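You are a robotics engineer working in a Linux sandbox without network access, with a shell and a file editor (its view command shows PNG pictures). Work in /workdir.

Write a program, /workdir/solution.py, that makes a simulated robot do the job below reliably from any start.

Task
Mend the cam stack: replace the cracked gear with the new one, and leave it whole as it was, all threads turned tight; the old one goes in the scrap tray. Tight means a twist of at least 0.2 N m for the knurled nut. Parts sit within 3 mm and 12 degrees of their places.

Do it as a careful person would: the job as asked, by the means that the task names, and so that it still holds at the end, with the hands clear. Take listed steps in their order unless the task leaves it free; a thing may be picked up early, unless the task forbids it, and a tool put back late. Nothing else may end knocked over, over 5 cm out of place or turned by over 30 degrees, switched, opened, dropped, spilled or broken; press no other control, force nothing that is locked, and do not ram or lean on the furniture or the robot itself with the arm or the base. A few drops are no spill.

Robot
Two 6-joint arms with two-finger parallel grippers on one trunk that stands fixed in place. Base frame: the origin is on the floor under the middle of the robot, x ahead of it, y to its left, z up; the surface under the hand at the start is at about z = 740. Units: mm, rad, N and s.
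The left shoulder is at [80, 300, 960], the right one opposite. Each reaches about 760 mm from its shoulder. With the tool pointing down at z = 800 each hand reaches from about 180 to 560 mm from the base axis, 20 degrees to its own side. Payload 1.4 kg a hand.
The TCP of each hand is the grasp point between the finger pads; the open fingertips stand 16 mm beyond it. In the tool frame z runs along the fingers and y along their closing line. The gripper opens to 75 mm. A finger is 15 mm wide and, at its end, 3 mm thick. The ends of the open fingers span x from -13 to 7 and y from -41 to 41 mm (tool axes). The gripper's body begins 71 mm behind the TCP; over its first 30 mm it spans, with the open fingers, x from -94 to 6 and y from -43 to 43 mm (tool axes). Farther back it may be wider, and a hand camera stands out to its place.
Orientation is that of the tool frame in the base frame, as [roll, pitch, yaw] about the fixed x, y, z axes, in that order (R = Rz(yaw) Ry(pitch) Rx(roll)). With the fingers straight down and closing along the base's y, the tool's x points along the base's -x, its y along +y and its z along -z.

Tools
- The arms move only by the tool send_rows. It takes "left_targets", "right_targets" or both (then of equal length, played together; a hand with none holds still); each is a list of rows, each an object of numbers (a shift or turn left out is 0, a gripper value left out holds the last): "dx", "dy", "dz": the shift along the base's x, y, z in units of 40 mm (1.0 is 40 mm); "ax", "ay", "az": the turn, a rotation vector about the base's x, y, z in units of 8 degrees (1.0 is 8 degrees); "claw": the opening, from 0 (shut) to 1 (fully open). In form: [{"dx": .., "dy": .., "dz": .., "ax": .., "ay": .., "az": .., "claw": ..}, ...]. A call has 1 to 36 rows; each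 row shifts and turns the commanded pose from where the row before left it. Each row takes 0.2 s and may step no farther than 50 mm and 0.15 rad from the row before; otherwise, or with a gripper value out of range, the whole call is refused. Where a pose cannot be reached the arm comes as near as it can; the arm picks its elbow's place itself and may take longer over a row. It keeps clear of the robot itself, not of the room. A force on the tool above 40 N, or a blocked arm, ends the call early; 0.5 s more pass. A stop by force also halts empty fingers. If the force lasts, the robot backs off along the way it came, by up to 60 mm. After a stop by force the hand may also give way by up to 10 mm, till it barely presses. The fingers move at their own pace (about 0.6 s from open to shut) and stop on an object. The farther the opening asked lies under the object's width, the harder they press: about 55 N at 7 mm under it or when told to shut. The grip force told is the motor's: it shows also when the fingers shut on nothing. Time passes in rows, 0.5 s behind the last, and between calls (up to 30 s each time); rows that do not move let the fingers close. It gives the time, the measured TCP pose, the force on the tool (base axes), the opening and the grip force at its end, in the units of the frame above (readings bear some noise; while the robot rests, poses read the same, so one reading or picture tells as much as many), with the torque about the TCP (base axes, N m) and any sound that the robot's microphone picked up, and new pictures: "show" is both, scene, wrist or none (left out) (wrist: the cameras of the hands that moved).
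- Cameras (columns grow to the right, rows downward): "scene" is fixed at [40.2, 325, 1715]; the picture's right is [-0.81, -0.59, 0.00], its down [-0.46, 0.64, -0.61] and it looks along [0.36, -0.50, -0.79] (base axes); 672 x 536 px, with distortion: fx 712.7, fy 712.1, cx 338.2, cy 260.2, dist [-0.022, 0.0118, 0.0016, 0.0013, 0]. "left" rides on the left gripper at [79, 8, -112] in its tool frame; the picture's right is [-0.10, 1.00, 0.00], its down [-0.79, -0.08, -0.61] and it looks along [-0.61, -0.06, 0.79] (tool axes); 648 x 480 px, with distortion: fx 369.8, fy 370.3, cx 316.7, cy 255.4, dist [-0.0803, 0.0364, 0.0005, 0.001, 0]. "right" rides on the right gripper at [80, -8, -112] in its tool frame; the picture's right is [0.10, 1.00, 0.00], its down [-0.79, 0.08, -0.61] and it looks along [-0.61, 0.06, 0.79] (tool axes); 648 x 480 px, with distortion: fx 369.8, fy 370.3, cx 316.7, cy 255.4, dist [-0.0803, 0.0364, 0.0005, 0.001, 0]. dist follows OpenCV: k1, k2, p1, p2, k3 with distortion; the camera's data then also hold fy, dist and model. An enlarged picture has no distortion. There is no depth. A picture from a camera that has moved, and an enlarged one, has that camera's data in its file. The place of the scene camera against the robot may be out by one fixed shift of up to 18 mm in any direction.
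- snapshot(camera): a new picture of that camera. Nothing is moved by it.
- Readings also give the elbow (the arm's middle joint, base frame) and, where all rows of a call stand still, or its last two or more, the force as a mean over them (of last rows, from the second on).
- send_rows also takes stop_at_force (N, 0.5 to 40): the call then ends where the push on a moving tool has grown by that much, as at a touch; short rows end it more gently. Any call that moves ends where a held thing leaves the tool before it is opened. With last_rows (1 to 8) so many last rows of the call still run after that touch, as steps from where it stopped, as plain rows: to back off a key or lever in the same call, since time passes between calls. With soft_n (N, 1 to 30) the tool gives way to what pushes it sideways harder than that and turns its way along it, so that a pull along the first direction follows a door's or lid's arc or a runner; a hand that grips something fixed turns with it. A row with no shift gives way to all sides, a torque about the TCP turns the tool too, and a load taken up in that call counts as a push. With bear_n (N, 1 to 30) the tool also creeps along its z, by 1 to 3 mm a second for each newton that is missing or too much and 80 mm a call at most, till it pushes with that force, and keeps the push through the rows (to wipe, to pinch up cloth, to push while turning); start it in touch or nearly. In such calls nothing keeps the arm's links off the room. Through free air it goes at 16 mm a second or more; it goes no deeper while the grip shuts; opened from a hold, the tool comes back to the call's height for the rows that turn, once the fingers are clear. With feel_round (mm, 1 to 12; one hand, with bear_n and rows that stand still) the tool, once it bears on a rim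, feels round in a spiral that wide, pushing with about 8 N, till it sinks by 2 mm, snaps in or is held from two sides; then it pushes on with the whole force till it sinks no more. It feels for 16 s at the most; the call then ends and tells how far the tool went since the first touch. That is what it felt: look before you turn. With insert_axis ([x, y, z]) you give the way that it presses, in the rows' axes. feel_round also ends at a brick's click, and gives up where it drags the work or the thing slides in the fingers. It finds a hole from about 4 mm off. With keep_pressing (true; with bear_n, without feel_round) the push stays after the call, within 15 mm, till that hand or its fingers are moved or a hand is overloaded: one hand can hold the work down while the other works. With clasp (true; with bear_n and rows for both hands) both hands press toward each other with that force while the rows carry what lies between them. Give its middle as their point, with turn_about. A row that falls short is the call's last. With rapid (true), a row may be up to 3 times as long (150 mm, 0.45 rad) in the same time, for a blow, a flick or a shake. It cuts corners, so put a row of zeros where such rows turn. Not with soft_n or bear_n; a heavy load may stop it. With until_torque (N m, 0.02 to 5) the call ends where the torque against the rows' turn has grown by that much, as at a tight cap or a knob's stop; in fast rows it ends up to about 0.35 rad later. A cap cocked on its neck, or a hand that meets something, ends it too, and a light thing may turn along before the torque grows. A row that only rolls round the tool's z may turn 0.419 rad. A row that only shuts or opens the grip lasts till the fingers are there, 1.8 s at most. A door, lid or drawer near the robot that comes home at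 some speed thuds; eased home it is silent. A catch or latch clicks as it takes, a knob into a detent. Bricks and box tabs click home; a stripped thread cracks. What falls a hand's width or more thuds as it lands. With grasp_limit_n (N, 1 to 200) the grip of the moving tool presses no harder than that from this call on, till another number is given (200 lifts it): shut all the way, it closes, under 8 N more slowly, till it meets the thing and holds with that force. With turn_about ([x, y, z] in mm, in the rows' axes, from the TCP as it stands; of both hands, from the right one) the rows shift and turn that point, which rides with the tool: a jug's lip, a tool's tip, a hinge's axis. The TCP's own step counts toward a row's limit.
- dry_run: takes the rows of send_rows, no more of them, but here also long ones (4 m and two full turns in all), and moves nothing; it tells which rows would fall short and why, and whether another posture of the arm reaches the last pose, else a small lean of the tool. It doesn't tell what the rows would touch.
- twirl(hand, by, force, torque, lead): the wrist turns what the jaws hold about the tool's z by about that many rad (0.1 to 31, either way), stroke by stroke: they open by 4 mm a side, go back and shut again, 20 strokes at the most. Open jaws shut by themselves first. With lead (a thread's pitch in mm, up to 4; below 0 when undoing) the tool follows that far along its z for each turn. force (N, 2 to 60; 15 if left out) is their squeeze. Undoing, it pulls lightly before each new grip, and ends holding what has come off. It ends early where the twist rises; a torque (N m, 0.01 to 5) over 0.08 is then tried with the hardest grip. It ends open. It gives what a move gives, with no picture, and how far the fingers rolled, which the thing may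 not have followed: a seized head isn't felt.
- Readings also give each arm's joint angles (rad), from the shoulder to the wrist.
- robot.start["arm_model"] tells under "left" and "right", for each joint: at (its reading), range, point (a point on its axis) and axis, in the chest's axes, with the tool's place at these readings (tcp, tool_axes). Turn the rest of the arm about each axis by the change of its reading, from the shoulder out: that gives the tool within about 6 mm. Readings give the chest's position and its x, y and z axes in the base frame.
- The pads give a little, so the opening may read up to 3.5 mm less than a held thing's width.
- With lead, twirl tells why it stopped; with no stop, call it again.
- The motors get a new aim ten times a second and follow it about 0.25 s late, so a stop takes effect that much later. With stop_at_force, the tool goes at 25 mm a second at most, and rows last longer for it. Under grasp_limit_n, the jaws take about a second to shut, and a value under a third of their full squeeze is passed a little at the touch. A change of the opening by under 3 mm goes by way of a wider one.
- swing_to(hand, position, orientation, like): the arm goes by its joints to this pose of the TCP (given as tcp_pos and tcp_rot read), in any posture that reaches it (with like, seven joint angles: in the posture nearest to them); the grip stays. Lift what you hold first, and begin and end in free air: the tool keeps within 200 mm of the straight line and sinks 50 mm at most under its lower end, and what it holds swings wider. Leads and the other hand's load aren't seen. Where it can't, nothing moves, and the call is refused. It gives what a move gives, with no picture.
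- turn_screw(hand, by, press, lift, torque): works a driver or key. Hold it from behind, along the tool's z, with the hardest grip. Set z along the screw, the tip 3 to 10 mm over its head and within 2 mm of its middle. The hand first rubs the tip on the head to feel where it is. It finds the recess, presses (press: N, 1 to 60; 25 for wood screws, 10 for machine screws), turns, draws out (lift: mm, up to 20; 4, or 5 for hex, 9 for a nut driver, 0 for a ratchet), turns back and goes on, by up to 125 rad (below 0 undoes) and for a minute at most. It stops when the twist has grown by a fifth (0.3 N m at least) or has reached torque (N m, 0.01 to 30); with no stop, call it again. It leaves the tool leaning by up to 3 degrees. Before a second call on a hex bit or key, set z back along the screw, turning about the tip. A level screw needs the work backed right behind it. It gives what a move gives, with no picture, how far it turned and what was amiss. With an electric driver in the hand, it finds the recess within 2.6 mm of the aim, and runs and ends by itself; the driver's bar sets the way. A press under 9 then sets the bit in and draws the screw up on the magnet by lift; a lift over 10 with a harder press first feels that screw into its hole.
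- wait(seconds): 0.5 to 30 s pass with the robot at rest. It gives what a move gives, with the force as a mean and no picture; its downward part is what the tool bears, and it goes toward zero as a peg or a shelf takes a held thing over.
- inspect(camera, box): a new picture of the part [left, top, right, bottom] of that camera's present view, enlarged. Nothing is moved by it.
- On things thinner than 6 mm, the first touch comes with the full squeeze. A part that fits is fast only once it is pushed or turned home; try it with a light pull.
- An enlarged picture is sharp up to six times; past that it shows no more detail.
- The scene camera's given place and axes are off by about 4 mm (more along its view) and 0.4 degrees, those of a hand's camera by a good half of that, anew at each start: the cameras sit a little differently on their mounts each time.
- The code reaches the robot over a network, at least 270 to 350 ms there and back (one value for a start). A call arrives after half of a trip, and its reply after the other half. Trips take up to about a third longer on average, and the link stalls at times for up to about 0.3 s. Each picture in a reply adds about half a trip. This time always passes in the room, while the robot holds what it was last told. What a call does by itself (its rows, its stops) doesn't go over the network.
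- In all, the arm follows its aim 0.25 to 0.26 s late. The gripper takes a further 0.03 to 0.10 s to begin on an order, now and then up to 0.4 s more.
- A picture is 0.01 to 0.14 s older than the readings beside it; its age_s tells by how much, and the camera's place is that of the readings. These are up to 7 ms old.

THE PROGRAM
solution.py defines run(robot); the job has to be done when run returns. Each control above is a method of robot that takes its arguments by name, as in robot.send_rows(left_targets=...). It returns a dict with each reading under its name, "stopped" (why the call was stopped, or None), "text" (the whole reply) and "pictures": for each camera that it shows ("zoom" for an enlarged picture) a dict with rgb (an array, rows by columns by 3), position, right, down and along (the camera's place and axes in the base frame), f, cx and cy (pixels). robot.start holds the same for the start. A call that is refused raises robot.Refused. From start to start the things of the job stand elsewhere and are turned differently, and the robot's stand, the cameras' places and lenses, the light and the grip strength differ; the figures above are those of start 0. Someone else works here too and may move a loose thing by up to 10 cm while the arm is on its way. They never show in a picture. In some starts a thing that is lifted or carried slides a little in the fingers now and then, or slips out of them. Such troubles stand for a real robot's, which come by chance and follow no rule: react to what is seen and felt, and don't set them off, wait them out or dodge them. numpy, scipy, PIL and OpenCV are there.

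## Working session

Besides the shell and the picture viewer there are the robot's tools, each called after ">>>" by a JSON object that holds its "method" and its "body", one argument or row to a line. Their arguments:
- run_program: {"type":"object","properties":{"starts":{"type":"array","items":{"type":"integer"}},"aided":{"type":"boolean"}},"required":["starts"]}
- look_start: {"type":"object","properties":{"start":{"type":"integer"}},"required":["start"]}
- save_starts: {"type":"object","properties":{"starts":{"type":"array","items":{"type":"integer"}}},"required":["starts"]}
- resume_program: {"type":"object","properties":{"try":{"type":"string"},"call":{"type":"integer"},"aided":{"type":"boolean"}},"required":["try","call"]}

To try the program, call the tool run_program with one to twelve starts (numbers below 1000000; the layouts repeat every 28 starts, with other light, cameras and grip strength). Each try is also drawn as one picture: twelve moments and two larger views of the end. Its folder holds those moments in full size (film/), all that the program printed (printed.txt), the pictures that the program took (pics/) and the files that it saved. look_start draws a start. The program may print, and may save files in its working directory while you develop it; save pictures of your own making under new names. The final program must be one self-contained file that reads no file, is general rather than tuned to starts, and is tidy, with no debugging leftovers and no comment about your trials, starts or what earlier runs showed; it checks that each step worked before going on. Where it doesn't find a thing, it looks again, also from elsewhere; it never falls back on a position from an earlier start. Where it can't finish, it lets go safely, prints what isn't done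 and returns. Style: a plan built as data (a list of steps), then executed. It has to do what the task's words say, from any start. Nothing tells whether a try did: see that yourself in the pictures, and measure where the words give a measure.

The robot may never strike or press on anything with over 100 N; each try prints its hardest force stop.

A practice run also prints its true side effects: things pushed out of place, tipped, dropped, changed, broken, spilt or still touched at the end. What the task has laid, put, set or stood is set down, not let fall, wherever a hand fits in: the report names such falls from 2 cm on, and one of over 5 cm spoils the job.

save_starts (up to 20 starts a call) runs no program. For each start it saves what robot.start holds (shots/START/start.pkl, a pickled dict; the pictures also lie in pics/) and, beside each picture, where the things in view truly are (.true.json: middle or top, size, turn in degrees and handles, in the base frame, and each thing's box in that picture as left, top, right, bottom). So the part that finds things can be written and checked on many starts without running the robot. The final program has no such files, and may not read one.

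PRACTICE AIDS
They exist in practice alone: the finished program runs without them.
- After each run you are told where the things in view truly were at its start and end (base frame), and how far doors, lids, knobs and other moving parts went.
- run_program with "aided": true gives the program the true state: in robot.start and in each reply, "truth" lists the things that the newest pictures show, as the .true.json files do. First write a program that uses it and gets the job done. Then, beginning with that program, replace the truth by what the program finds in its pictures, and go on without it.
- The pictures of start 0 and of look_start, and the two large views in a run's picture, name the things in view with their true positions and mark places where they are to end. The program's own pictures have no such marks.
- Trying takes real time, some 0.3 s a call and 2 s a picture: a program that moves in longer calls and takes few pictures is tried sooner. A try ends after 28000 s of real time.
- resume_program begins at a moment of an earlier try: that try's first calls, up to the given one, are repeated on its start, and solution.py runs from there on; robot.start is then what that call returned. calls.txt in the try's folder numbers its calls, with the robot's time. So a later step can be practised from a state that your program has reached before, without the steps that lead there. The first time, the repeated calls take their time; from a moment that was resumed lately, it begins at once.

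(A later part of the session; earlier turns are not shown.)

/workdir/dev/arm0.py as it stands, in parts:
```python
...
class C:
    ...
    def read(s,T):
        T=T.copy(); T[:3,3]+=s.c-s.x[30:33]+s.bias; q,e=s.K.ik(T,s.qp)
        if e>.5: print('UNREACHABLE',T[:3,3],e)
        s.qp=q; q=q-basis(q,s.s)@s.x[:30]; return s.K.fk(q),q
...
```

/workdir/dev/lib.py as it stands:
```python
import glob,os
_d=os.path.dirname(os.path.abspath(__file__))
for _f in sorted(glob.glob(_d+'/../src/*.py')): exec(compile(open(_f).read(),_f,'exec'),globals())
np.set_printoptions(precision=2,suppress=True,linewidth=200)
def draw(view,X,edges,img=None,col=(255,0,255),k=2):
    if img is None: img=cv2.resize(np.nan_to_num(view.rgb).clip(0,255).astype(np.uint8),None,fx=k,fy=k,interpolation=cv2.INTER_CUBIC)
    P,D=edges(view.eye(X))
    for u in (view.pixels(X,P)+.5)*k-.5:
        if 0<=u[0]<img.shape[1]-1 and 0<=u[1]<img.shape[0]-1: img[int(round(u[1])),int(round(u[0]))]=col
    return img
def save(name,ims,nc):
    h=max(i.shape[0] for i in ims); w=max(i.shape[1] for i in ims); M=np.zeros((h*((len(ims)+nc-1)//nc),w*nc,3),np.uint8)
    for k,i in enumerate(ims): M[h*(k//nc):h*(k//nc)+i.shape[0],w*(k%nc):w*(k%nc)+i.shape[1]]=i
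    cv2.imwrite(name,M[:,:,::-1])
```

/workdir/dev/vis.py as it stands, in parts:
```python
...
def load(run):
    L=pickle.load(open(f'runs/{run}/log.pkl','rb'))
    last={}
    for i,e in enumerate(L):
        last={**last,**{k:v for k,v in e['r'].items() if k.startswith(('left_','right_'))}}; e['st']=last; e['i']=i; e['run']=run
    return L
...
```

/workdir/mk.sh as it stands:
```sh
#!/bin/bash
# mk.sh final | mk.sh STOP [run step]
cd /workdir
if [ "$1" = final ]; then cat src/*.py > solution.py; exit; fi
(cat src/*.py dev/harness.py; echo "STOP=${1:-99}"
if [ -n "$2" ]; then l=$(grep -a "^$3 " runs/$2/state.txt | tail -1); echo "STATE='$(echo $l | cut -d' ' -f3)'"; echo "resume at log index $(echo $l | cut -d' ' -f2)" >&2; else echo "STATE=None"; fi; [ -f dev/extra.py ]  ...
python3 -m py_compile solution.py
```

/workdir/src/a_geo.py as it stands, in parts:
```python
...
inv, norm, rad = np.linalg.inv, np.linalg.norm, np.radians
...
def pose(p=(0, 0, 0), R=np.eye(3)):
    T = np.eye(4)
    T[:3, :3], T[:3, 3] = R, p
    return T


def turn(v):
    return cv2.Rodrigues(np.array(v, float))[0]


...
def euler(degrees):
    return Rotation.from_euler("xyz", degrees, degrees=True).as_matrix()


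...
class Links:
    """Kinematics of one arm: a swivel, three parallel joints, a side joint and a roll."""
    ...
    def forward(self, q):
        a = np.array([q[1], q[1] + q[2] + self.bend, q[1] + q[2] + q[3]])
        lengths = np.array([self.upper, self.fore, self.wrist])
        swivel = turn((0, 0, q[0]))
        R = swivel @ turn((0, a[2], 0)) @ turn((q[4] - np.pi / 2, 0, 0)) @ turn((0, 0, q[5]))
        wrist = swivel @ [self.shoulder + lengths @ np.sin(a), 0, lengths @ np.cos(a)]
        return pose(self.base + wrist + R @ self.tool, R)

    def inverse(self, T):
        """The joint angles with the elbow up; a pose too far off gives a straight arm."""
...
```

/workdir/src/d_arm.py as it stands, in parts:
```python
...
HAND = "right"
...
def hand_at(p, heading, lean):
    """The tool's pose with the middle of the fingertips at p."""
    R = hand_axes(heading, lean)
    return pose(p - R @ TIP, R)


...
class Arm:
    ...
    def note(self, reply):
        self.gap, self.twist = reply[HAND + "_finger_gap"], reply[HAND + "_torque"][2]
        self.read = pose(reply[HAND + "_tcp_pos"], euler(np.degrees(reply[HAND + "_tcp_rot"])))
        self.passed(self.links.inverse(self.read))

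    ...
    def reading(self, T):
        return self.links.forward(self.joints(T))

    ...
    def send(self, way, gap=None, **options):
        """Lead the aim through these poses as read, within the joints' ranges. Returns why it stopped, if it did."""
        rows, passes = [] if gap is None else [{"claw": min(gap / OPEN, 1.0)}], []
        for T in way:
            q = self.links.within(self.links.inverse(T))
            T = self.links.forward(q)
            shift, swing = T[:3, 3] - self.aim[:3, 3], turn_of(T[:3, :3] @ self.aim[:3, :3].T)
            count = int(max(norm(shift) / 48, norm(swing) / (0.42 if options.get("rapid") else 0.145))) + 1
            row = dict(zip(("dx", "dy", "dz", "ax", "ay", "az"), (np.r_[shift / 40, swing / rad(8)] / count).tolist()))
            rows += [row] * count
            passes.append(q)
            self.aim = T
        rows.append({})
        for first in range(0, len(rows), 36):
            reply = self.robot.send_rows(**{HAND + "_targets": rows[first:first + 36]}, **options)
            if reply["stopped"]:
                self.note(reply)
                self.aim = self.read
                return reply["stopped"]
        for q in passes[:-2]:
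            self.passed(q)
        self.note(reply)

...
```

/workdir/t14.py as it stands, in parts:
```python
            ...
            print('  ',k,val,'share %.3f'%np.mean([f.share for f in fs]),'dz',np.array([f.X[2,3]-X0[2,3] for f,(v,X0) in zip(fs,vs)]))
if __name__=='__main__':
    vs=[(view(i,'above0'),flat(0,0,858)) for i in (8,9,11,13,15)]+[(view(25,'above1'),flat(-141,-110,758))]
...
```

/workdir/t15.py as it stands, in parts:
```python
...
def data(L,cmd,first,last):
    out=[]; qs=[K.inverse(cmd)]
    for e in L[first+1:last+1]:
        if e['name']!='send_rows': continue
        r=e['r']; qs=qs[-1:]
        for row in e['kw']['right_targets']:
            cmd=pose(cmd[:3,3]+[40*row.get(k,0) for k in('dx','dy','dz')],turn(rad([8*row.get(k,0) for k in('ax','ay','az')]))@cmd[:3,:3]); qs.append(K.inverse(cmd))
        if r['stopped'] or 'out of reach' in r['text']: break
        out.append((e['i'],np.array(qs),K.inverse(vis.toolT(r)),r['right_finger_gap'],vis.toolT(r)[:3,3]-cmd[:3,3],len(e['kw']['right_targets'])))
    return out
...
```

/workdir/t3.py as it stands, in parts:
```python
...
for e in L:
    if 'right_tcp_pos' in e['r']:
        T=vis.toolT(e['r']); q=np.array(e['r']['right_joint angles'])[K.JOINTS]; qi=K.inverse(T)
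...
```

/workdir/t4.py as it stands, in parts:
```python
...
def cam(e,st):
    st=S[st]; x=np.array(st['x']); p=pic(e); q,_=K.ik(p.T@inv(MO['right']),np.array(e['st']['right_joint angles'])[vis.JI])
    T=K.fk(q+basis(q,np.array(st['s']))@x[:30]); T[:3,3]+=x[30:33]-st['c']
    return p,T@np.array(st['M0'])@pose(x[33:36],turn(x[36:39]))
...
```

View /workdir/tmp/m.png

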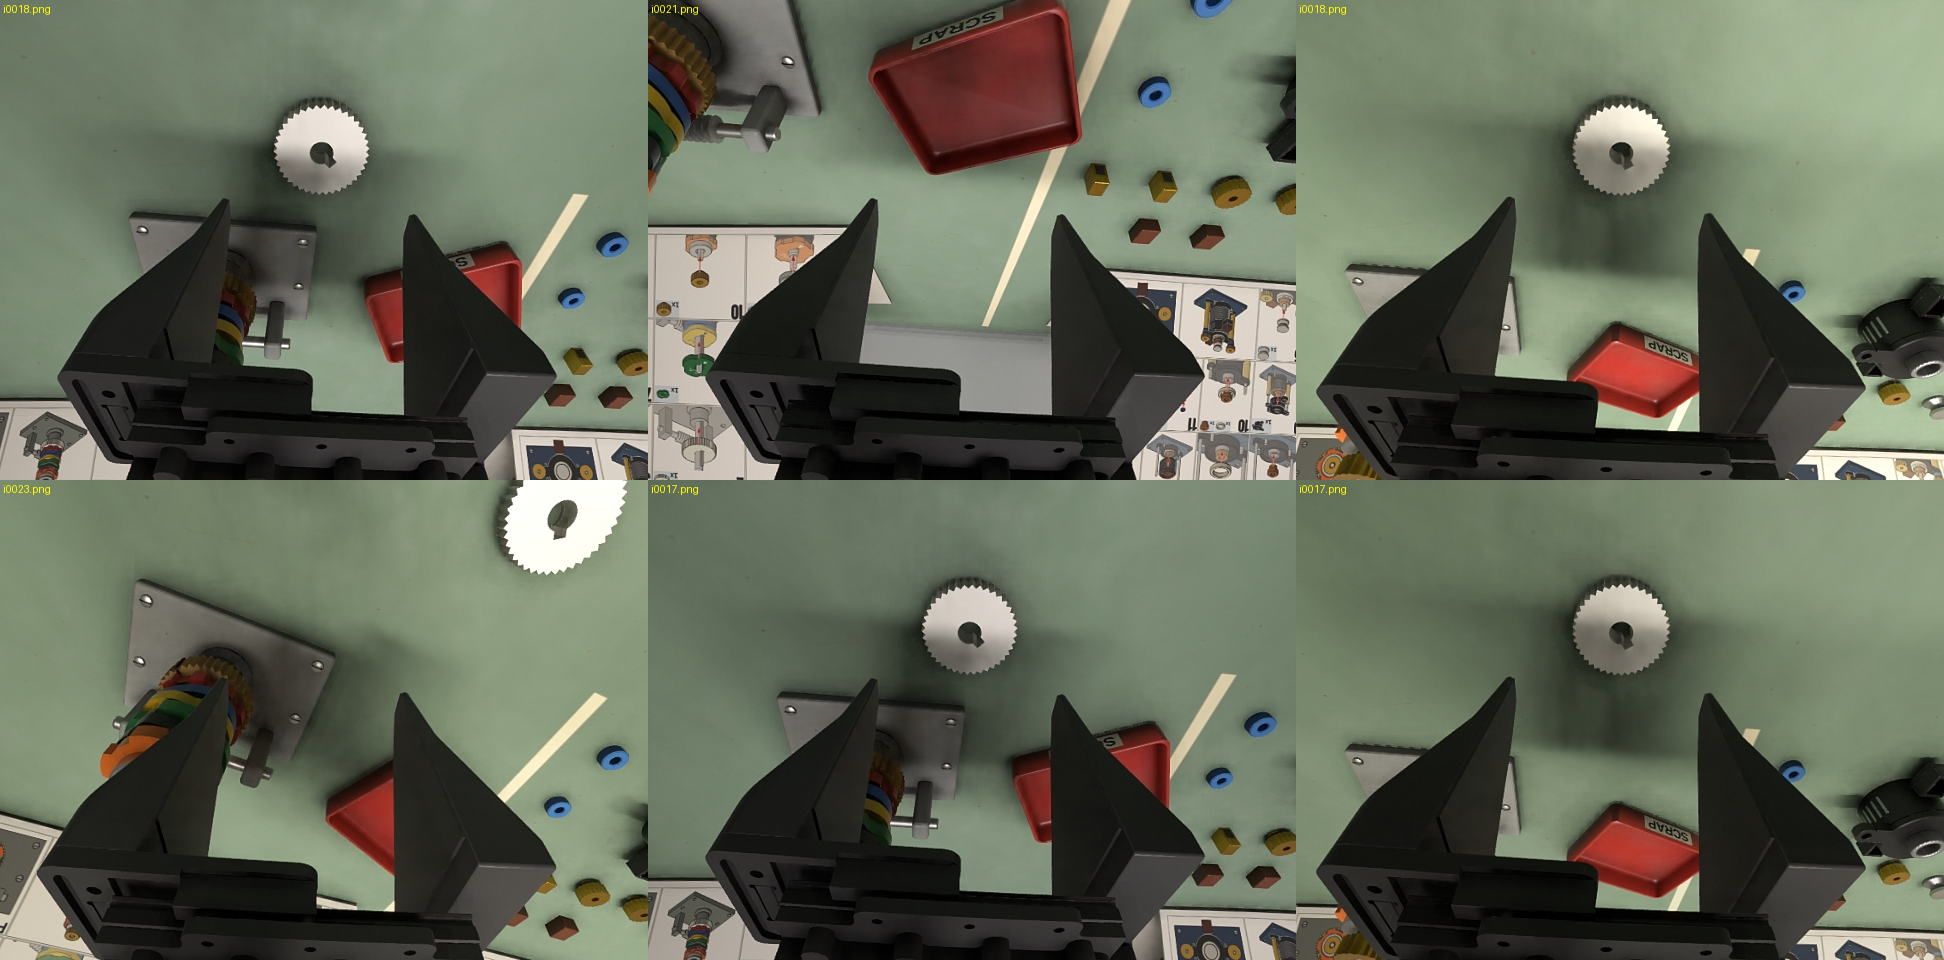

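```bash
cd /workdir && cat > j1.py <<'E'
import pickle,sys
exec(open('dev/lib.py').read().replace('os.path.abspath(__file__)',"'/workdir/dev/x'"))
def chain(run):
    L=pickle.load(open('runs/%s/log.pkl'%run,'rb'))
    st=L[0]['r']; links=Links(st,HAND)
    rd=lambda r: pose(r['right_tcp_pos'],euler(np.degrees(r['right_tcp_rot'])))
    aim=rd(st); q0=links.inverse(aim); out=[]
    for k,e in enumerate(L):
        if e['name']!='send_rows': continue
        path=[]
        for row in e['kw']['right_targets']:
            aim=pose(aim[:3,3]+40*np.array([row.get(c,0) for c in('dx','dy','dz')]),turn(rad(8)*np.array([row.get(c,0) for c in('ax','ay','az')]))@aim[:3,:3]); path.append(links.inverse(aim))
        q=links.inverse(rd(e['r']))
        out.append(dict(k=k,q0=q0,q=q,path=np.array(path),gap=e['r']['right_finger_gap'],qj=np.array(e['r']['right_joint angles'])[Links.JOINTS],kw=e['kw'],stopped=e['r']['stopped'],t=e['r']['time']))
        q0=q
        if e['r']['stopped']: aim=rd(e['r'])
    return links,out
if __name__=='__main__':
    links,out=chain(sys.argv[1])
    for o in out:
        print('%3d'%o['k'],'moved',' '.join('%7.1f'%v for v in 1000*(o['q']-o['q0'])),' lag',' '.join('%6.1f'%v for v in 1000*(o['path'][-1]-o['q'])),' n',len(o['path']),'gap %.0f'%o['gap'])
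E
python3 j1.py 010_start0
```

```text
  2 moved    81.5   439.1  -278.0  -262.7    33.8    58.9  lag    2.1    2.6    3.1   -8.5    1.8    3.3  n 7 gap 75
  3 moved     7.7     7.2    -1.6    -3.7    -0.7     1.8  lag    3.7    1.2    5.5  -11.2    2.8    3.2  n 2 gap 75
  5 moved   -18.2   117.4   -42.7   -79.0   119.1   754.1  lag   -2.4    3.8    3.2   -8.0    3.6    7.0  n 9 gap 75
  6 moved   -10.4     6.9    -2.9    -3.7     0.2     1.6  lag   -1.4    2.6    6.7  -10.8    2.9    1.2  n 2 gap 75
  8 moved   -32.7    -1.8     9.5   -35.3  -259.6 -2027.4  lag   -3.0   -3.3    3.1   -6.8   -2.5   -4.0  n 18 gap 75
  9 moved    -3.9    -0.5     2.0    -1.1    -0.5    -3.9  lag   -1.5    2.0   -8.2   -0.5   -4.4   -3.3  n 2 gap 75
 11 moved    25.6    41.4   -59.4    85.5   -76.7  -668.3  lag    1.0    9.1   -8.1    5.0   -1.0   -6.6  n 8 gap 75
 12 moved    10.8    -0.0     4.5    -4.7     2.1     1.7  lag    1.4    6.2    1.4   -1.6   -2.9   -4.7  n 2 gap 75
 15 moved   150.5   -69.2   238.5  -166.8   185.0  2064.5  lag    2.9   -6.1    3.7   -5.6    6.1    3.5  n 18 gap 75
 16 moved     1.6    64.6   130.7  -209.1     0.6     1.1  lag    4.3    6.9    0.7   -2.9    6.6    5.1  n 4 gap 75
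 19 moved   130.2   245.7  -600.7    86.2   227.7    93.9  lag    2.0   14.3  -17.4    4.1    6.4    4.9  n 7 gap 75
 20 moved     0.7    14.5   -16.2    -0.7     0.6     1.9  lag    2.6   14.7  -17.5    7.5    9.2    2.3  n 2 gap 75
 22 moved  -352.1  -239.4   299.4   295.2  -110.0  1253.8  lag   -0.8  -13.8    8.6    4.1   -0.6    6.6  n 16 gap 41
 23 moved    -5.3   -14.0     8.4     9.8     1.8     3.1  lag   -2.5  -10.6    4.7    1.3   -4.1    2.5  n 2 gap 41
 25 moved     0.5     1.0    84.3   -93.9    -0.1    -0.4  lag   -3.2    9.8   -5.2    0.6   -4.0   -2.0  n 5 gap 41
 26 moved     0.9     9.9    -4.6    -0.1    -0.8     1.5  lag    0.1   12.2  -19.1    6.4   -3.2   -0.5  n 2 gap 41
 27 moved     0.2     2.7    -5.9     0.7    -0.3    -2.0  lag   -0.1    9.5  -13.2    5.6   -2.9    1.5  n 2 gap 24
 28 moved    78.0     5.6   -13.9    10.0  -268.1 -3850.8  lag    1.6   -3.5    3.5   -3.3    2.4   -5.0  n 30 gap 24
 29 moved   -77.6    -8.6     5.2     4.4   264.9  3847.6  lag   -1.0    0.7  -11.5   10.1    0.8    3.0  n 13 gap 40
 31 moved    -4.5     0.9     1.7   -10.1     0.5    -2.3  lag   -2.6    7.7   -1.1    0.7   -0.1    1.2  n 2 gap 40
 32 moved     0.1     5.4     0.8     1.0    -0.4    -0.1  lag   -2.7    2.2   -1.9   -0.3    0.3    1.3  n 2 gap 24
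 33 moved    80.3    -1.3    -2.5    -0.8  -265.4 -3846.3  lag    0.0   -0.3   -2.0    2.9    2.4   -4.6  n 30 gap 24
 34 moved   -75.5     1.2   -12.4    13.5   264.2  3847.9  lag   -0.6   -5.6    1.3    6.4    1.3    2.6  n 13 gap 42
 36 moved    -3.3    -1.4    24.4   -13.2     0.8    -0.3  lag   -2.1   -7.2    2.5   -2.5    0.8    2.0  n 2 gap 42
 37 moved    -3.1    -2.1   -14.1     9.8     0.1    -0.8  lag   -1.4    1.7  -13.4    9.5    0.1    1.1  n 2 gap 42
 38 moved    -0.4    -0.6   -11.0    12.7    -2.5    -0.2  lag   -1.1    2.3   -2.4   -3.2    2.6    1.2  n 2 gap 24
 39 moved    81.8     2.8    -8.9     3.6  -263.9 -3843.7  lag    0.1   -4.6    4.6   -3.0    3.8   -7.7  n 30 gap 24
 40 moved   -72.7    -0.1    10.6    -9.8   268.7  3840.5  lag   -3.1   -5.0   -2.2    6.6   -2.5    6.8  n 13 gap 42
 42 moved    -7.3    -2.1    15.5   -10.6    -1.0     0.0  lag   -0.8   -2.5    2.6   -3.5   -0.4    4.3  n 2 gap 42
 43 moved     2.1    -0.4   -21.5    15.1     0.4     3.4  lag   -0.5    4.3   -4.9    3.1   -1.4    4.2  n 2 gap 42
 44 moved     0.5     2.7     2.1     3.8    -0.8     3.4  lag   -1.0    1.7   -7.0   -0.7   -0.6    0.9  n 2 gap 25
 45 moved    78.5    -0.4    -5.3     0.8  -267.3 -3849.2  lag    1.4   -3.8    5.3   -5.0    4.6   -6.2  n 13 gap 25
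 46 moved   -75.4    -0.2     7.2    -8.3   264.9  3838.8  lag   -0.8   -5.1   -2.1    8.4    0.2    9.8  n 13 gap 41
 48 moved    -6.3    -0.6    16.8   -10.3     0.2     5.3  lag    0.3   -5.5    4.7   -3.5    1.4    4.0  n 2 gap 41
 49 moved     0.9    -0.8   -23.3    18.8    -0.2     0.4  lag    2.2    3.8   -4.7    0.7    1.1    6.5  n 2 gap 41
 50 moved     0.0     0.0     0.7     2.2    -1.0     1.3  lag    2.2    3.8   -5.4   -1.5    2.1    5.1  n 2 gap 25
 51 moved    83.3    -2.5    -1.5    -4.2  -262.5 -3837.6  lag   -1.6   -0.6   -0.6    3.7    2.4  -14.0  n 13 gap 25
 52 moved   -76.7     1.1     9.9    -3.7   267.0  3833.9  lag   -0.7   -2.5   -7.0    8.2   -3.1    6.7  n 13 gap 41
 54 moved    -9.6     1.5    -3.4     5.3    -1.3    -2.1  lag   -0.4   -0.7   -9.7    5.3   -0.0    6.7  n 2 gap 41
 55 moved     1.0    -2.2    -0.3    -1.9     1.6     2.5  lag   -1.4    1.5   -9.4    7.2   -1.6    4.2  n 2 gap 25
 56 moved    82.2    -3.0     0.1    -3.0  -274.9 -3839.0  lag    0.1    2.1   -5.6    4.8   11.0   -8.9  n 13 gap 25
 57 moved   -73.3     1.8    -3.3     4.1   271.8  3838.6  lag   -1.3   -1.3   -3.2    7.4   -0.4    7.0  n 13 gap 41
 59 moved    -7.5    -0.2     9.3    -6.1     1.2     3.8  lag   -3.0    5.8   -3.4   -3.4   -0.2    1.0  n 2 gap 41
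 60 moved    -0.9    -1.2     0.8    -1.5     0.7    -0.1  lag   -2.0    7.0   -4.2   -1.9   -0.8    1.1  n 2 gap 25
 61 moved    82.0     8.0   -18.9    14.1  -272.1 -3843.0  lag   -0.4   -5.7    8.0   -9.3    9.2   -8.3  n 13 gap 25
 62 moved   -74.3    -9.0    10.5    -4.0   269.6  3838.9  lag   -0.3    0.5   -7.6    8.1    0.2    7.7  n 13 gap 41
 64 moved    -4.0     0.5     3.6    -5.0     0.3     0.9  lag   -3.6    6.2   -0.5   -4.7    1.9    3.4  n 2 gap 41
 65 moved    -3.7    -1.0     1.3    -3.3     0.0     2.0  lag   -3.6    8.7   -3.8   -2.3    1.2    1.1  n 2 gap 41
 66 moved    -2.2     3.2     6.1    -5.9    -2.3    -0.7  lag   -1.4    5.5   -9.9    3.6    3.5    1.9  n 2 gap 25
 67 moved    83.0     0.9    -8.5     5.1  -266.7 -3843.5  lag    0.4    0.6   -1.4   -0.4    7.7   -5.7  n 13 gap 25
 68 moved   -73.5    -3.4   -10.8    13.9   269.9  3845.6  lag   -0.7   -0.2   -1.5    5.9   -1.0    3.6  n 13 gap 41
 70 moved    -1.7    -5.0    31.0   -18.3     0.5     1.1  lag   -4.7    3.0   -8.1    0.9    0.5    1.2  n 2 gap 41
 71 moved    -4.6     1.3   -33.9    19.8     0.2    -2.0  lag   -4.6   12.3  -10.5    4.8   -0.4   -0.4  n 2 gap 41
 72 moved    -1.4     3.1    -3.3     9.3    -2.1     2.5  lag   -3.2    9.2   -7.1   -4.5    1.7   -3.0  n 2 gap 25
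 73 moved    84.7     2.2   -10.9     8.0  -263.0 -3844.5  lag   -2.7   -2.3    3.9   -4.7    2.3   -9.1  n 13 gap 25
 74 moved    -1.0     9.0   -16.3    21.1    -1.3    -3.8  lag   -2.3  -12.0  -20.2   18.8    1.3    0.4  n 4 gap 25
 75 moved    -1.4     1.6    -0.3    -6.5     0.1    -0.7  lag   -1.2   -1.3   11.8  -18.0    1.2    1.8  n 3 gap 25
 76 moved   -74.6   -16.5    41.9   -37.6   263.7  3849.2  lag   -1.8    4.5  -11.6   11.4    0.9    1.8  n 13 gap 41
 78 moved    -4.2    -1.7    14.0   -12.6    -0.0    -2.3  lag   -4.3   12.1  -15.3    7.8    3.2    0.9  n 2 gap 41
 79 moved    -4.3     1.1   -11.4    12.9     1.2     0.9  lag   -4.3   11.8  -23.9   12.4    1.1   -2.3  n 2 gap 41
 80 moved     0.5    -0.9    -8.9     7.6    -0.3     0.3  lag   -4.8   12.6  -15.0    4.9    1.4   -2.6  n 2 gap 25
 81 moved    83.4     4.7   -15.1    10.9  -264.5 -3842.9  lag   -1.8    0.1   -0.1    0.2    3.9   -9.8  n 13 gap 25
 82 moved    -0.9    -4.6   -22.4    35.6    -3.4    -5.9  lag   -2.1    0.7  -12.7    3.7    3.4    2.8  n 4 gap 25
 83 moved     4.2     7.3   -74.8    63.4     1.7     1.7  lag   -1.7   12.1   -8.4   -0.2   -1.9    0.9  n 3 gap 25
 84 moved  -341.7  -262.7   603.5  -493.6   227.5  2620.7  lag   -5.0    4.3   -5.5   -5.3    1.6    2.0  n 25 gap 25
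 85 moved   -12.9    93.8    96.9  -204.9    -0.2    -2.4  lag   -2.8   20.1  -11.0   -4.3    2.2   -0.4  n 4 gap 25
 87 moved    46.4     0.4   132.3  -128.1     8.1    41.1  lag    4.6    1.1   -7.8    0.2    5.5    4.9  n 4 gap 25
 88 moved     4.8    60.2     7.5   -77.7    -0.4     4.5  lag    3.0   15.0  -12.6   -0.0    5.5   -0.3  n 5 gap 25
 89 moved    -1.2     0.7     0.6    -3.3    -0.7     0.6  lag    4.2   14.2  -13.2    3.3    6.2   -0.9  n 2 gap 41
 90 moved    -2.0  -115.9   -23.1   148.7    -0.1    -2.8  lag   -0.4    3.9  -18.6   10.9    3.9   -2.7  n 4 gap 41
 92 moved   242.9   211.8  -768.4   567.7    44.1   238.1  lag   -1.2   10.5   -2.3   -3.9    5.3   -2.3  n 10 gap 47
 93 moved    -0.0    17.5    37.5   -55.0    -0.0    -0.0  lag   -2.2    8.4    9.6  -11.8    4.6   -4.5  n 2 gap 47
 95 moved    -1.7     1.3    88.5   -87.8     0.1    -1.4  lag   -1.5    9.5   -0.8   -6.9    1.4   -2.8  n 4 gap 47
 96 moved     2.7     1.4   -30.9    26.3     0.3     2.1  lag   -1.6   14.9  -14.0    3.8    1.1   -0.8  n 3 gap 47
 97 moved    -1.6     5.9     2.9   -11.0    -0.3     0.1  lag   -3.6   13.1   -3.5   -2.5    0.6   -5.9  n 2 gap 47
 98 moved    -0.3    -0.8     1.9     1.1     1.4    -2.0  lag   -3.2   13.9   -5.4   -3.6   -0.8   -3.9  n 2 gap 33
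100 moved    -0.1    -2.2    11.8    -9.6    -0.0    -0.1  lag   -3.1   16.1  -17.2    6.0   -0.8   -3.8  n 2 gap 68
101 moved     3.8   -19.7   -84.0   115.4     4.4     1.5  lag    0.2    5.7  -24.7   13.1    3.9    3.0  n 5 gap 47
102 moved     2.2     7.2    17.8   -41.2     0.0     1.5  lag   -1.0   21.6  -15.3    4.1    3.7    1.0  n 2 gap 47
104 moved    -6.6    38.7    14.0   -11.6   -39.0    -2.2  lag   -7.0   11.6   -1.9   -4.8   -5.1   -5.1  n 4 gap 47
105 moved   -11.5     3.3   -22.4    21.9    -1.0    -9.0  lag   -6.3   10.5  -12.9    4.0   -6.5   -2.5  n 3 gap 47
106 moved     0.6     6.5     0.3    -4.7    -3.5    -2.0  lag   -2.1   15.9  -15.2   -0.1   -2.4    4.3  n 2 gap 47
107 moved    -0.0    -1.2    -4.2     3.9    -2.1     3.9  lag   -2.1   17.2  -11.0   -4.0   -0.3    0.5  n 2 gap 7
108 moved    -0.6     5.0    -1.4    -5.3    -1.2    -0.7  lag   -1.6   12.2   -9.6    1.3    0.9    1.2  n 2 gap 67
110 moved    -0.2     1.3    -1.1     1.6     1.4     1.9  lag   -1.3   10.9   -8.5   -0.3   -0.4   -0.7  n 2 gap 67
112 moved    49.3   161.4  -413.5   128.7   -71.0  -816.3  lag    1.0   27.7  -38.9   18.9   -3.0   -7.2  n 10 gap 74
113 moved     4.2    61.7   216.8  -278.4     0.3    -2.7  lag    0.6   13.7   -9.0    4.5   -4.0   -3.7  n 5 gap 74
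115 moved   -34.4  -285.4   106.7   272.5   106.5   817.9  lag   -3.6    5.1   -8.4    1.2    8.5    7.5  n 11 gap 74
116 moved   -11.0     0.1   -25.5    17.1     5.3     0.5  lag   -4.0   12.4   -6.9   -1.6    4.3    1.3  n 2 gap 74
118 moved     1.8     5.1    84.1   -85.6     0.1     0.3  lag    1.1    4.9   -1.1   -3.6    4.9    8.3  n 4 gap 48
119 moved     1.4     7.6    42.3   -59.0    -0.0     1.9  lag    1.7   13.3   -2.6   -1.4    4.0    7.4  n 2 gap 48
121 moved     6.0     7.2    72.5   -76.7     0.1     8.3  lag    1.4   14.2   -4.2   -2.9    2.9    2.2  n 4 gap 48
122 moved     1.0    10.5    -7.0     2.5     0.5     1.9  lag   -1.2   11.4  -11.4   -0.1    0.6   -3.5  n 2 gap 48
123 moved    -2.2    -1.2   -22.0    22.9    -0.3    -2.2  lag   -0.5   10.9  -14.7    4.5    0.9   -2.7  n 2 gap 48
124 moved     0.4    -2.1   -10.0    16.6     4.0    -4.9  lag   -0.9   12.9   -4.7  -12.1   -3.1    2.2  n 2 gap 8
125 moved    -0.5     0.0     7.8   -17.3    -1.7     0.0  lag   -0.4   12.9  -12.5    5.3   -1.5    2.2  n 2 gap 68
127 moved    36.8   203.4  -479.0   193.6  -115.8  -819.6  lag   -0.3   17.2  -17.6    7.2    0.9   -7.7  n 10 gap 75
128 moved     2.1    40.0   259.5  -297.2     1.5    -0.8  lag   -3.5   19.3  -17.6    5.6   -4.2   -9.1  n 5 gap 75
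130 moved   -36.2  -262.6    66.5   287.6   107.5   815.4  lag   -3.2   -3.0    1.5   -2.7    8.9    8.0  n 11 gap 75
131 moved   -10.2    -3.2    -5.1     7.8     5.8    -0.5  lag   -3.5    2.5   -8.0    0.4    4.0    2.8  n 2 gap 75
133 moved     2.9    -0.8    67.8   -73.4     1.9     3.8  lag   -1.3    7.7    1.6   -6.8   -0.1    4.6  n 4 gap 47
134 moved     2.7    12.3    50.0   -65.3     0.6     4.1  lag   -1.6   12.0   -3.6   -3.2   -0.9    1.7  n 2 gap 47
136 moved     7.5     5.1    64.1   -67.7     0.3     7.6  lag   -2.0   12.2    0.1   -7.5   -1.2   -2.4  n 4 gap 47
137 moved    -3.7     4.8     2.2    -5.8    -0.5    -1.4  lag   -4.5   13.7   -9.3   -2.6   -2.0   -7.9  n 2 gap 47
138 moved    -2.1     0.4   -20.0    19.4    -0.3    -2.1  lag   -5.8   11.8  -15.5    6.2   -2.0   -7.1  n 2 gap 47
139 moved    -1.7     1.1    -1.6     5.3    -0.4    -0.9  lag   -4.1   10.7  -13.9    0.9   -1.6   -6.1  n 2 gap 33
141 moved     0.5     0.4    -1.3    -1.3    -0.4    -0.8  lag   -4.6   10.4  -12.6    2.3   -1.2   -5.3  n 2 gap 68
142 moved    23.0  -655.2   585.4    19.4   -70.0  -579.2  lag   -2.8  -10.1   12.7  -11.2   -3.0   -7.8  n 8 gap 75
143 moved     4.6   -11.2    10.8    -3.2     1.6     0.3  lag   -4.6   -5.3   10.1  -10.6   -7.8   -9.9  n 2 gap 75
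```

```bash
cd /workdir && cat > j2.py <<'E'
import pickle,sys
from scipy.optimize import least_squares
exec(open('dev/lib.py').read().replace('os.path.abspath(__file__)',"'/workdir/dev/x'"))
rd=lambda r: pose(r['right_tcp_pos'],euler(np.degrees(r['right_tcp_rot'])))
def chain(run):
    L=pickle.load(open('runs/%s/log.pkl'%run,'rb'))
    st=L[0]['r']; links=Links(st,HAND)
    aim=rd(st); q0=links.inverse(aim); out=[]; gap=75
    for k,e in enumerate(L):
        if e['name']!='send_rows': continue
        path=[aim]
        for row in e['kw']['right_targets']:
            aim=pose(aim[:3,3]+40*np.array([row.get(c,0) for c in('dx','dy','dz')]),turn(rad(8)*np.array([row.get(c,0) for c in('ax','ay','az')]))@aim[:3,:3]); path.append(aim)
        q=links.inverse(rd(e['r'])); g=e['r']['right_finger_gap']
        out.append(dict(k=k,q0=q0,q=q,path=path[-4:],free=min(g,gap)>35 and not e['kw'].get('rapid'),n=len(path)-1)); gap=g
        q0=q
        if e['r']['stopped']: break
    return links,out
def predict(links,o,p):
    q=o['q0'].copy()
    for T in o['path'][1:]:
        a=links.inverse(pose(T[:3,3]+p[:3],T[:3,:3]@turn(p[3:6]/1000)))
        ang=np.array([a[1],a[1]+a[2]+links.bend])
        sag=np.array([0,p[12]*np.sin(ang[0])+p[13]*np.sin(ang[1]),p[14]*np.sin(ang[1]),0,0,0])/1000
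        w=p[6:12]/1000
        q=np.clip(q,a+sag-w,a+sag+w)
    return q
if __name__=='__main__':
  for run in sys.argv[1:]:
    links,out=chain(run); out=[o for o in out if o['free']]
    f=lambda p: np.r_[np.concatenate([1000*(predict(links,o,p)-o['q']) for o in out]),p[12:]*0.1]
    r=least_squares(f,np.r_[np.zeros(6),[3.]*6,0,0,0],loss='soft_l1')
    p=r.x; print(run,'off',p[:6],'w',p[6:12],'sag',p[12:]); R=f(p)[:-3].reshape(-1,6); print(R.std(0))
    E=np.array([links.forward(predict(links,o,p))[:3,3]-links.forward(o['q'])[:3,3] for o in out]); print('cart',E.std(0),len(out))
    if len(sys.argv)==2:
      for o,x,e in zip(out,R,E): print('%3d'%o['k'],'moved',' '.join('%7.1f'%v for v in 1000*(o['q']-o['q0'])),' res',' '.join('%6.1f'%v for v in x),e.round(1),o['n'])
E
python3 j2.py 010_start0; python3 j2.py 010_start5 010_start10
```

```text
010_start0 off [-3.78 -0.86  2.98 -0.72 -0.09 -0.75] w [1.85 7.47 5.23 3.32 4.47 5.66] sag [ -6.97  18.56 -12.47]
[2.06 3.64 5.79 4.13 1.74 2.26]
cart [1.   0.7  1.17] 63
  2 moved    81.5   439.1  -278.0  -262.7    33.8    58.9  res    2.5   -5.3    7.3   -0.9   -3.0   -1.0 [-2.   0.5  0.2] 7
  3 moved     7.7     7.2    -1.6    -3.7    -0.7     1.8  res    4.1   -6.8    1.6   -3.7    0.7   -1.0 [-0.2  1.4  2. ] 2
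  5 moved   -18.2   117.4   -42.7   -79.0   119.1   754.1  res    1.5   -6.5   11.8   -3.3   -0.9    2.5 [-2.1 -0.1 -0.4] 9
  6 moved   -10.4     6.9    -2.9    -3.7     0.2     1.6  res    2.3   -6.9    5.2   -6.3   -0.2   -1.6 [-0.1  1.1  1.5] 2
  8 moved   -32.7    -1.8     9.5   -35.3  -259.6 -2027.4  res    0.4    1.8    0.1   -0.9    1.7    2.3 [ 0.1 -0.  -0.7] 18
  9 moved    -3.9    -0.5     2.0    -1.1    -0.5    -3.9  res    1.8    0.5   -2.0    1.1   -0.3    3.0 [-0.2  0.9  0.3] 2
 11 moved    25.6    41.4   -59.4    85.5   -76.7  -668.3  res    0.9   -1.1    0.6    3.4    3.5   -0.0 [-0.8 -0.6  0.3] 8
 12 moved    10.8    -0.0     4.5    -4.7     2.1     1.7  res    1.5    0.0   -0.5    3.5   -2.1   -1.7 [-1.   0.6  0.1] 2
 15 moved   150.5   -69.2   238.5  -166.8   185.0  2064.5  res    4.3   -1.0    0.5    0.0    1.3    0.4 [-1.   1.1  0.2] 18
 16 moved     1.6    64.6   130.7  -209.1     0.6     1.1  res    5.7   -5.3    0.6    1.2    1.8    2.0 [-1.   1.7  1.8] 4
 19 moved   130.2   245.7  -600.7    86.2   227.7    93.9  res    3.7    0.2   -0.7   -2.9    2.7    1.9 [-0.3  1.8  0.3] 7
 20 moved     0.7    14.5   -16.2    -0.7     0.6     1.9  res    4.4    0.2   -0.0    0.7    5.5   -0.8 [-1.   0.9 -0.1] 2
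 22 moved  -352.1  -239.4   299.4   295.2  -110.0  1253.8  res    2.5  -10.3    8.7    1.0    4.2    1.6 [-2.  -0.4  1.9] 16
 23 moved    -5.3   -14.0     8.4     9.8     1.8     3.1  res    0.8   -6.9    4.4   -1.6   -1.8   -2.6 [-0.8  0.4  1.8] 2
 25 moved     0.5     1.0    84.3   -93.9    -0.1    -0.4  res   -0.5   -1.0   -4.5    3.8    0.1    0.4 [ 0.6 -0.1  1.5] 5
 26 moved     0.9     9.9    -4.6    -0.1    -0.8     1.5  res   -0.3    0.1   -7.7    2.7    0.8   -1.5 [1.5 0.3 1.9] 2
 31 moved    -4.5     0.9     1.7   -10.1     0.5    -2.3  res    0.6   -0.9   -0.1    3.7   -0.5    2.3 [-0.8  0.   0.4] 2
 36 moved    -3.3    -1.4    24.4   -13.2     0.8    -0.3  res    1.1   -4.1    3.1    0.8   -0.8    0.3 [-1.   0.3  0.9] 2
 37 moved    -3.1    -2.1   -14.1     9.8     0.1    -0.8  res    1.8    2.1   -2.2    6.0   -0.1    0.8 [-1.2  0.4 -0.4] 2
 42 moved    -7.3    -2.1    15.5   -10.6    -1.0     0.0  res    2.4    0.6    3.3   -0.3    1.0   -0.0 [-1.3  0.5 -1.1] 2
 43 moved     2.1    -0.4   -21.5    15.1     0.4     3.4  res   -0.9    0.4    6.4   -0.4   -0.4   -0.9 [-1.5 -0.9 -1.8] 2
 48 moved    -6.3    -0.6    16.8   -10.3     0.2     5.3  res    3.5   -2.4    5.4   -0.2   -0.2   -1.1 [-1.9  1.  -0.4] 2
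 49 moved     0.9    -0.8   -23.3    18.8    -0.2     0.4  res    1.8    0.8    6.5   -2.8    0.2    1.4 [-1.4  0.2 -2. ] 2
 54 moved    -9.6     1.5    -3.4     5.3    -1.3    -2.1  res    2.8   -1.5    1.5    1.9    1.3    2.1 [-1.   0.6  0.2] 2
 59 moved    -7.5    -0.2     9.3    -6.1     1.2     3.8  res    0.2    0.2   -2.6   -0.2   -1.2   -3.8 [0.5 0.6 0.6] 2
 64 moved    -4.0     0.5     3.6    -5.0     0.3     0.9  res   -0.4   -0.5    0.3   -1.6   -0.3   -0.9 [0.3 0.  0.2] 2
 65 moved    -3.7    -1.0     1.3    -3.3     0.0     2.0  res   -0.4    1.0   -1.3    0.8   -0.0   -2.0 [ 0.1 -0.1 -0.1] 2
 70 moved    -1.7    -5.0    31.0   -18.3     0.5     1.1  res   -1.4    5.0   -7.6    4.3   -0.5   -1.1 [ 0.9 -0.2 -0.1] 2
 71 moved    -4.6     1.3   -33.9    19.8     0.2    -2.0  res   -1.5    0.5    0.7    1.3   -0.2    2.0 [-0.2 -0.7 -0.4] 2
 78 moved    -4.2    -1.7    14.0   -12.6    -0.0    -2.3  res   -1.1    1.7  -14.0   10.9    0.0    2.3 [1.4 0.  2.8] 2
 79 moved    -4.3     1.1   -11.4    12.9     1.2     0.9  res   -1.1   -0.0  -12.7    8.9   -1.2   -0.9 [1.4 0.2 3.3] 2
 90 moved    -2.0  -115.9   -23.1   148.7    -0.1    -2.8  res    0.3    4.5   -8.9   11.7    0.1    1.1 [-0.   0.1  0.4] 4
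 92 moved   242.9   211.8  -768.4   567.7    44.1   238.1  res   -1.7   -0.9    8.5   -7.2    0.7   -7.5 [-0.3 -1.2 -1.8] 10
 93 moved    -0.0    17.5    37.5   -55.0    -0.0    -0.0  res    0.0   -3.5   10.5   -8.8    0.0    0.0 [-0.5 -0.2 -1.2] 2
 95 moved    -1.7     1.3    88.5   -87.8     0.1    -1.4  res    1.7   -1.3    0.4   -3.9   -0.1    1.4 [0.6 1.1 0.5] 4
 96 moved     2.7     1.4   -30.9    26.3     0.3     2.1  res   -2.1    2.8   -2.2   -0.1   -0.3   -2.1 [ 0.7 -0.7 -0.6] 3
 97 moved    -1.6     5.9     2.9   -11.0    -0.3     0.1  res   -0.4    0.8   -2.0    0.2    0.3   -0.1 [ 0.5 -0.   0.2] 2
101 moved     3.8   -19.7   -84.0   115.4     4.4     1.5  res   -0.3    1.1  -14.0    9.8   -0.7   -1.5 [1.2 0.5 3.1] 5
102 moved     2.2     7.2    17.8   -41.2     0.0     1.5  res   -1.5    9.7  -14.2    6.9   -0.0   -1.5 [ 1.7 -0.  -0.4] 2
104 moved    -6.6    38.7    14.0   -11.6   -39.0    -2.2  res   -3.9   -1.0    0.3   -2.7   -0.9    1.0 [ 1.3 -1.1  0.4] 4
105 moved   -11.5     3.3   -22.4    21.9    -1.0    -9.0  res   -3.3   -2.1   -0.2   -0.5   -2.2    3.5 [ 0.9 -0.7  1. ] 3
106 moved     0.6     6.5     0.3    -4.7    -3.5    -2.0  res   -0.6    3.2   -2.0    1.7    1.9    2.0 [ 0.2 -0.5 -0.8] 2
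110 moved    -0.2     1.3    -1.1     1.6     1.4     1.9  res    0.2   -1.3    1.1   -1.6   -1.4   -1.9 [0.  0.3 0.3] 2
112 moved    49.3   161.4  -413.5   128.7   -71.0  -816.3  res    0.6   10.3  -16.2    8.7    1.0   -0.9 [ 0.9  0.5 -0.6] 10
113 moved     4.2    61.7   216.8  -278.4     0.3    -2.7  res    0.2   -2.8    1.6    1.3   -0.3    2.4 [-0.5  0.1  0.9] 5
115 moved   -34.4  -285.4   106.7   272.5   106.5   817.9  res   -0.4    8.7   -8.3   -2.0    3.9    2.4 [ 2.5  0.2 -1.5] 11
116 moved   -11.0     0.1   -25.5    17.1     5.3     0.5  res   -0.9    1.0    3.9   -5.0   -0.3   -0.5 [ 0.3 -0.3 -1.4] 2
118 moved     1.8     5.1    84.1   -85.6     0.1     0.3  res    0.6   -5.1   -0.7   -0.3    0.2    3.1 [0.5 0.5 2.3] 4
119 moved     1.4     7.6    42.3   -59.0    -0.0     1.9  res    1.2    1.4   -1.6    1.6    0.0    2.2 [-0.2  0.5 -0.2] 2
121 moved     6.0     7.2    72.5   -76.7     0.1     8.3  res    0.9    1.9   -2.8   -0.2   -0.1   -2.9 [ 0.4  0.5 -0.1] 4
122 moved     1.0    10.5    -7.0     2.5     0.5     1.9  res   -1.0   -1.0    0.7   -2.5   -0.5   -1.9 [ 0.6 -0.2  0.3] 2
123 moved    -2.2    -1.2   -22.0    22.9    -0.3    -2.2  res    2.2    1.2   -2.7    0.5    0.3    2.2 [0.2 1.1 0.2] 2
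127 moved    36.8   203.4  -479.0   193.6  -115.8  -819.6  res   -0.8   -0.1    4.8   -2.8    5.0   -1.4 [ 0.2 -1.3 -1.2] 10
128 moved     2.1    40.0   259.5  -297.2     1.5    -0.8  res   -2.1    3.0   -7.6    2.7   -1.5   -2.8 [ 1.5 -0.3  0.5] 5
130 moved   -36.2  -262.6    66.5   287.6   107.5   815.4  res    0.0    0.7    1.6   -5.9    4.3    2.8 [ 1.3 -0.2 -0.7] 11
131 moved   -10.2    -3.2    -5.1     7.8     5.8    -0.5  res   -0.3    3.2    2.6   -2.9   -0.6    0.5 [-0. -0. -2.] 2
133 moved     2.9    -0.8    67.8   -73.4     1.9     3.8  res   -1.8    0.8    2.0   -3.6   -1.9   -0.6 [ 0.5 -0.3 -0.8] 4
134 moved     2.7    12.3    50.0   -65.3     0.6     4.1  res   -2.1    0.1   -2.5   -0.3   -0.6   -3.4 [ 1.  -0.6  0.6] 2
136 moved     7.5     5.1    64.1   -67.7     0.3     7.6  res   -2.5   -0.0    1.5   -4.7   -0.3   -7.5 [ 0.9 -0.9 -0.3] 4
137 moved    -3.7     4.8     2.2    -5.8    -0.5    -1.4  res   -1.3    1.3   -2.2    0.0    0.5   -1.8 [ 0.7 -0.5 -0. ] 2
138 moved    -2.1     0.4   -20.0    19.4    -0.3    -2.1  res   -2.6   -0.4   -3.5    2.2    0.3   -0.9 [ 0.9 -0.9  1. ] 2
142 moved    23.0  -655.2   585.4    19.4   -70.0  -579.2  res   -2.3   -0.2   -0.9    4.1    1.3   -0.7 [-0.3 -1.1  0.3] 8
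143 moved     4.6   -11.2    10.8    -3.2     1.6     0.3  res   -4.2    4.6   -3.7    3.2   -3.5   -2.7 [ 0.4 -0.6 -0.2] 2
010_start5 off [ 0.13 -0.4  -0.26  1.59  3.53  1.61] w [2.77 2.31 1.69 0.26 1.27 3.74] sag [-12.31   4.26   2.81]
[1.23 4.01 6.6  4.7  1.66 2.41]
cart [0.61 0.4  1.62] 19
010_start10 off [-1.93 -1.47  1.86 -1.19 -1.75 -0.79] w [3.83 2.43 5.14 5.54 5.74 3.71] sag [-14.88  18.95  -9.91]
[1.23 2.02 5.52 3.58 1.04 1.91]
cart [0.78 0.56 0.97] 17
```

```bash
cd /workdir && cat > j3.py <<'E'
import sys
sys.argv=sys.argv
src=open('j2.py').read().split("if __name__")[0].replace("path=path[-4:]","path=path")
exec(src)
def sim(links,out,w):
    s=np.zeros(6); res=[]
    prev=None
    for o in out:
        A=o['A']; q=o['q0'].copy()
        for a0,a1 in zip(A,A[1:]):
            s1=np.clip(s+(a1-a0)/w,-1,1); q+=(a1-a0)-(s1-s)*w; s=s1
        if o['free'] and prev and prev['free'] and abs(o['q']-o['q0']).max()<0.12: res.append((o,q))
        prev=o
    return res
for run in sys.argv[1:]:
    links,out=chain(run)
    for o in out: o['A']=np.array([links.inverse(T) for T in o['path']])
    f=lambda w: np.concatenate([1000*(q-o['q']) for o,q in sim(links,out,w/1000)])
    w=least_squares(f,[3.]*6,loss='soft_l1',bounds=(.1,20),diff_step=0.05).x
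    for w in (w,np.array([2,4,4,3,3,3.]),np.ones(6)*.01):
        E=np.array([links.forward(q)[:3,3]-links.forward(o['q'])[:3,3] for o,q in sim(links,out,w/1000)])
        print(run,w,'res',f(w).reshape(-1,6).std(0),'cart',np.sqrt((E**2).mean(0)),abs(E).max(0),len(E))
E
python3 j3.py 010_start0 010_start5 010_start10
```

```text
010_start0 [1.88 9.21 4.83 3.43 4.53 3.02] res [1.2  3.41 4.69 3.29 1.74 1.91] cart [0.73 0.57 1.47] [2.12 1.43 4.43] 35
010_start0 [2. 4. 4. 3. 3. 3.] res [1.2  4.59 4.75 3.32 1.79 1.91] cart [0.74 0.55 1.78] [1.74 1.43 7.01] 35
010_start0 [0.01 0.01 0.01 0.01 0.01 0.01] res [1.95 5.87 7.9  5.61 2.27 3.44] cart [0.96 0.92 2.61] [1.84 2.07 9.01] 35
010_start5 [3.   3.   1.75 2.59 3.   3.  ] res [1.49 4.09 7.17 4.14 1.77 2.75] cart [0.9  0.72 1.21] [1.52 1.72 3.02] 11
010_start5 [2. 4. 4. 3. 3. 3.] res [1.49 4.09 7.42 4.14 1.77 2.75] cart [0.94 0.61 1.09] [1.57 1.36 2.3 ] 11
010_start5 [0.01 0.01 0.01 0.01 0.01 0.01] res [1.49 4.42 7.32 4.17 1.75 3.93] cart [0.69 0.69 1.05] [1.49 1.36 2.3 ] 11
010_start10 [ 3.    3.    3.19 14.53  3.   11.23] res [1.4  2.76 3.22 1.54 0.77 2.6 ] cart [0.78 0.68 0.77] [1.8  1.49 1.9 ] 10
010_start10 [2. 4. 4. 3. 3. 3.] res [1.4  2.76 2.97 1.88 0.77 2.59] cart [0.59 0.69 0.78] [1.4  1.49 1.9 ] 10
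010_start10 [0.01 0.01 0.01 0.01 0.01 0.01] res [1.4  3.21 4.87 3.26 0.66 1.78] cart [0.72 0.86 1.19] [1.52 1.71 1.9 ] 10
```

```bash
cd /workdir && cat > dev/extra.py <<'E'
def plan(job):
    def probe():
        arm = job.arm; r = arm.robot
        arm.send([arm.reading(hand_at((-90, 0, 880), -35, 10))] )
        def step(d, rows=1, rest=1, waits=0):
            arm.send([pose(np.array(d) * (k + 1) / rows) @ arm.aim for k in range(rows)] + [pose(d) @ arm.aim] * (rest - 1))
            out = [(arm.aim[:3, 3] - arm.read[:3, 3]).round(1), (1000 * (arm.links.inverse(arm.aim) - arm.q)).round(0)]
            for _ in range(waits):
                arm.note(r.wait(seconds=0.5)); out.append((arm.aim[:3, 3] - arm.read[:3, 3]).round(1))
            print(' P', d, rows, rest, *out)
        step((0, 0, 0), waits=2)
        for rep in range(2):
            for s in (-1, 1):
                for k in range(7): step((0, 0, 2 * s), waits=k == 6)
        for rep in range(2):
            for s in (-1, 1): step((0, 0, 20 * s), 2, waits=2)
        for rep in range(2):
            for s in (-1, 1): step((0, 0, 20 * s), 8, waits=1)
        for rep in range(2):
            for s in (-1, 1): step((0, 0, 8 * s), 1, waits=1)
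        for s in (-1, 1):
            for k in range(7): step((s, 0, 0))
        for s in (-1, 1):
            for k in range(7): step((0, s, 0))
    return [('probe', probe)]
E
./mk.sh 99; rm dev/extra.py
```

```text
(no output)
```

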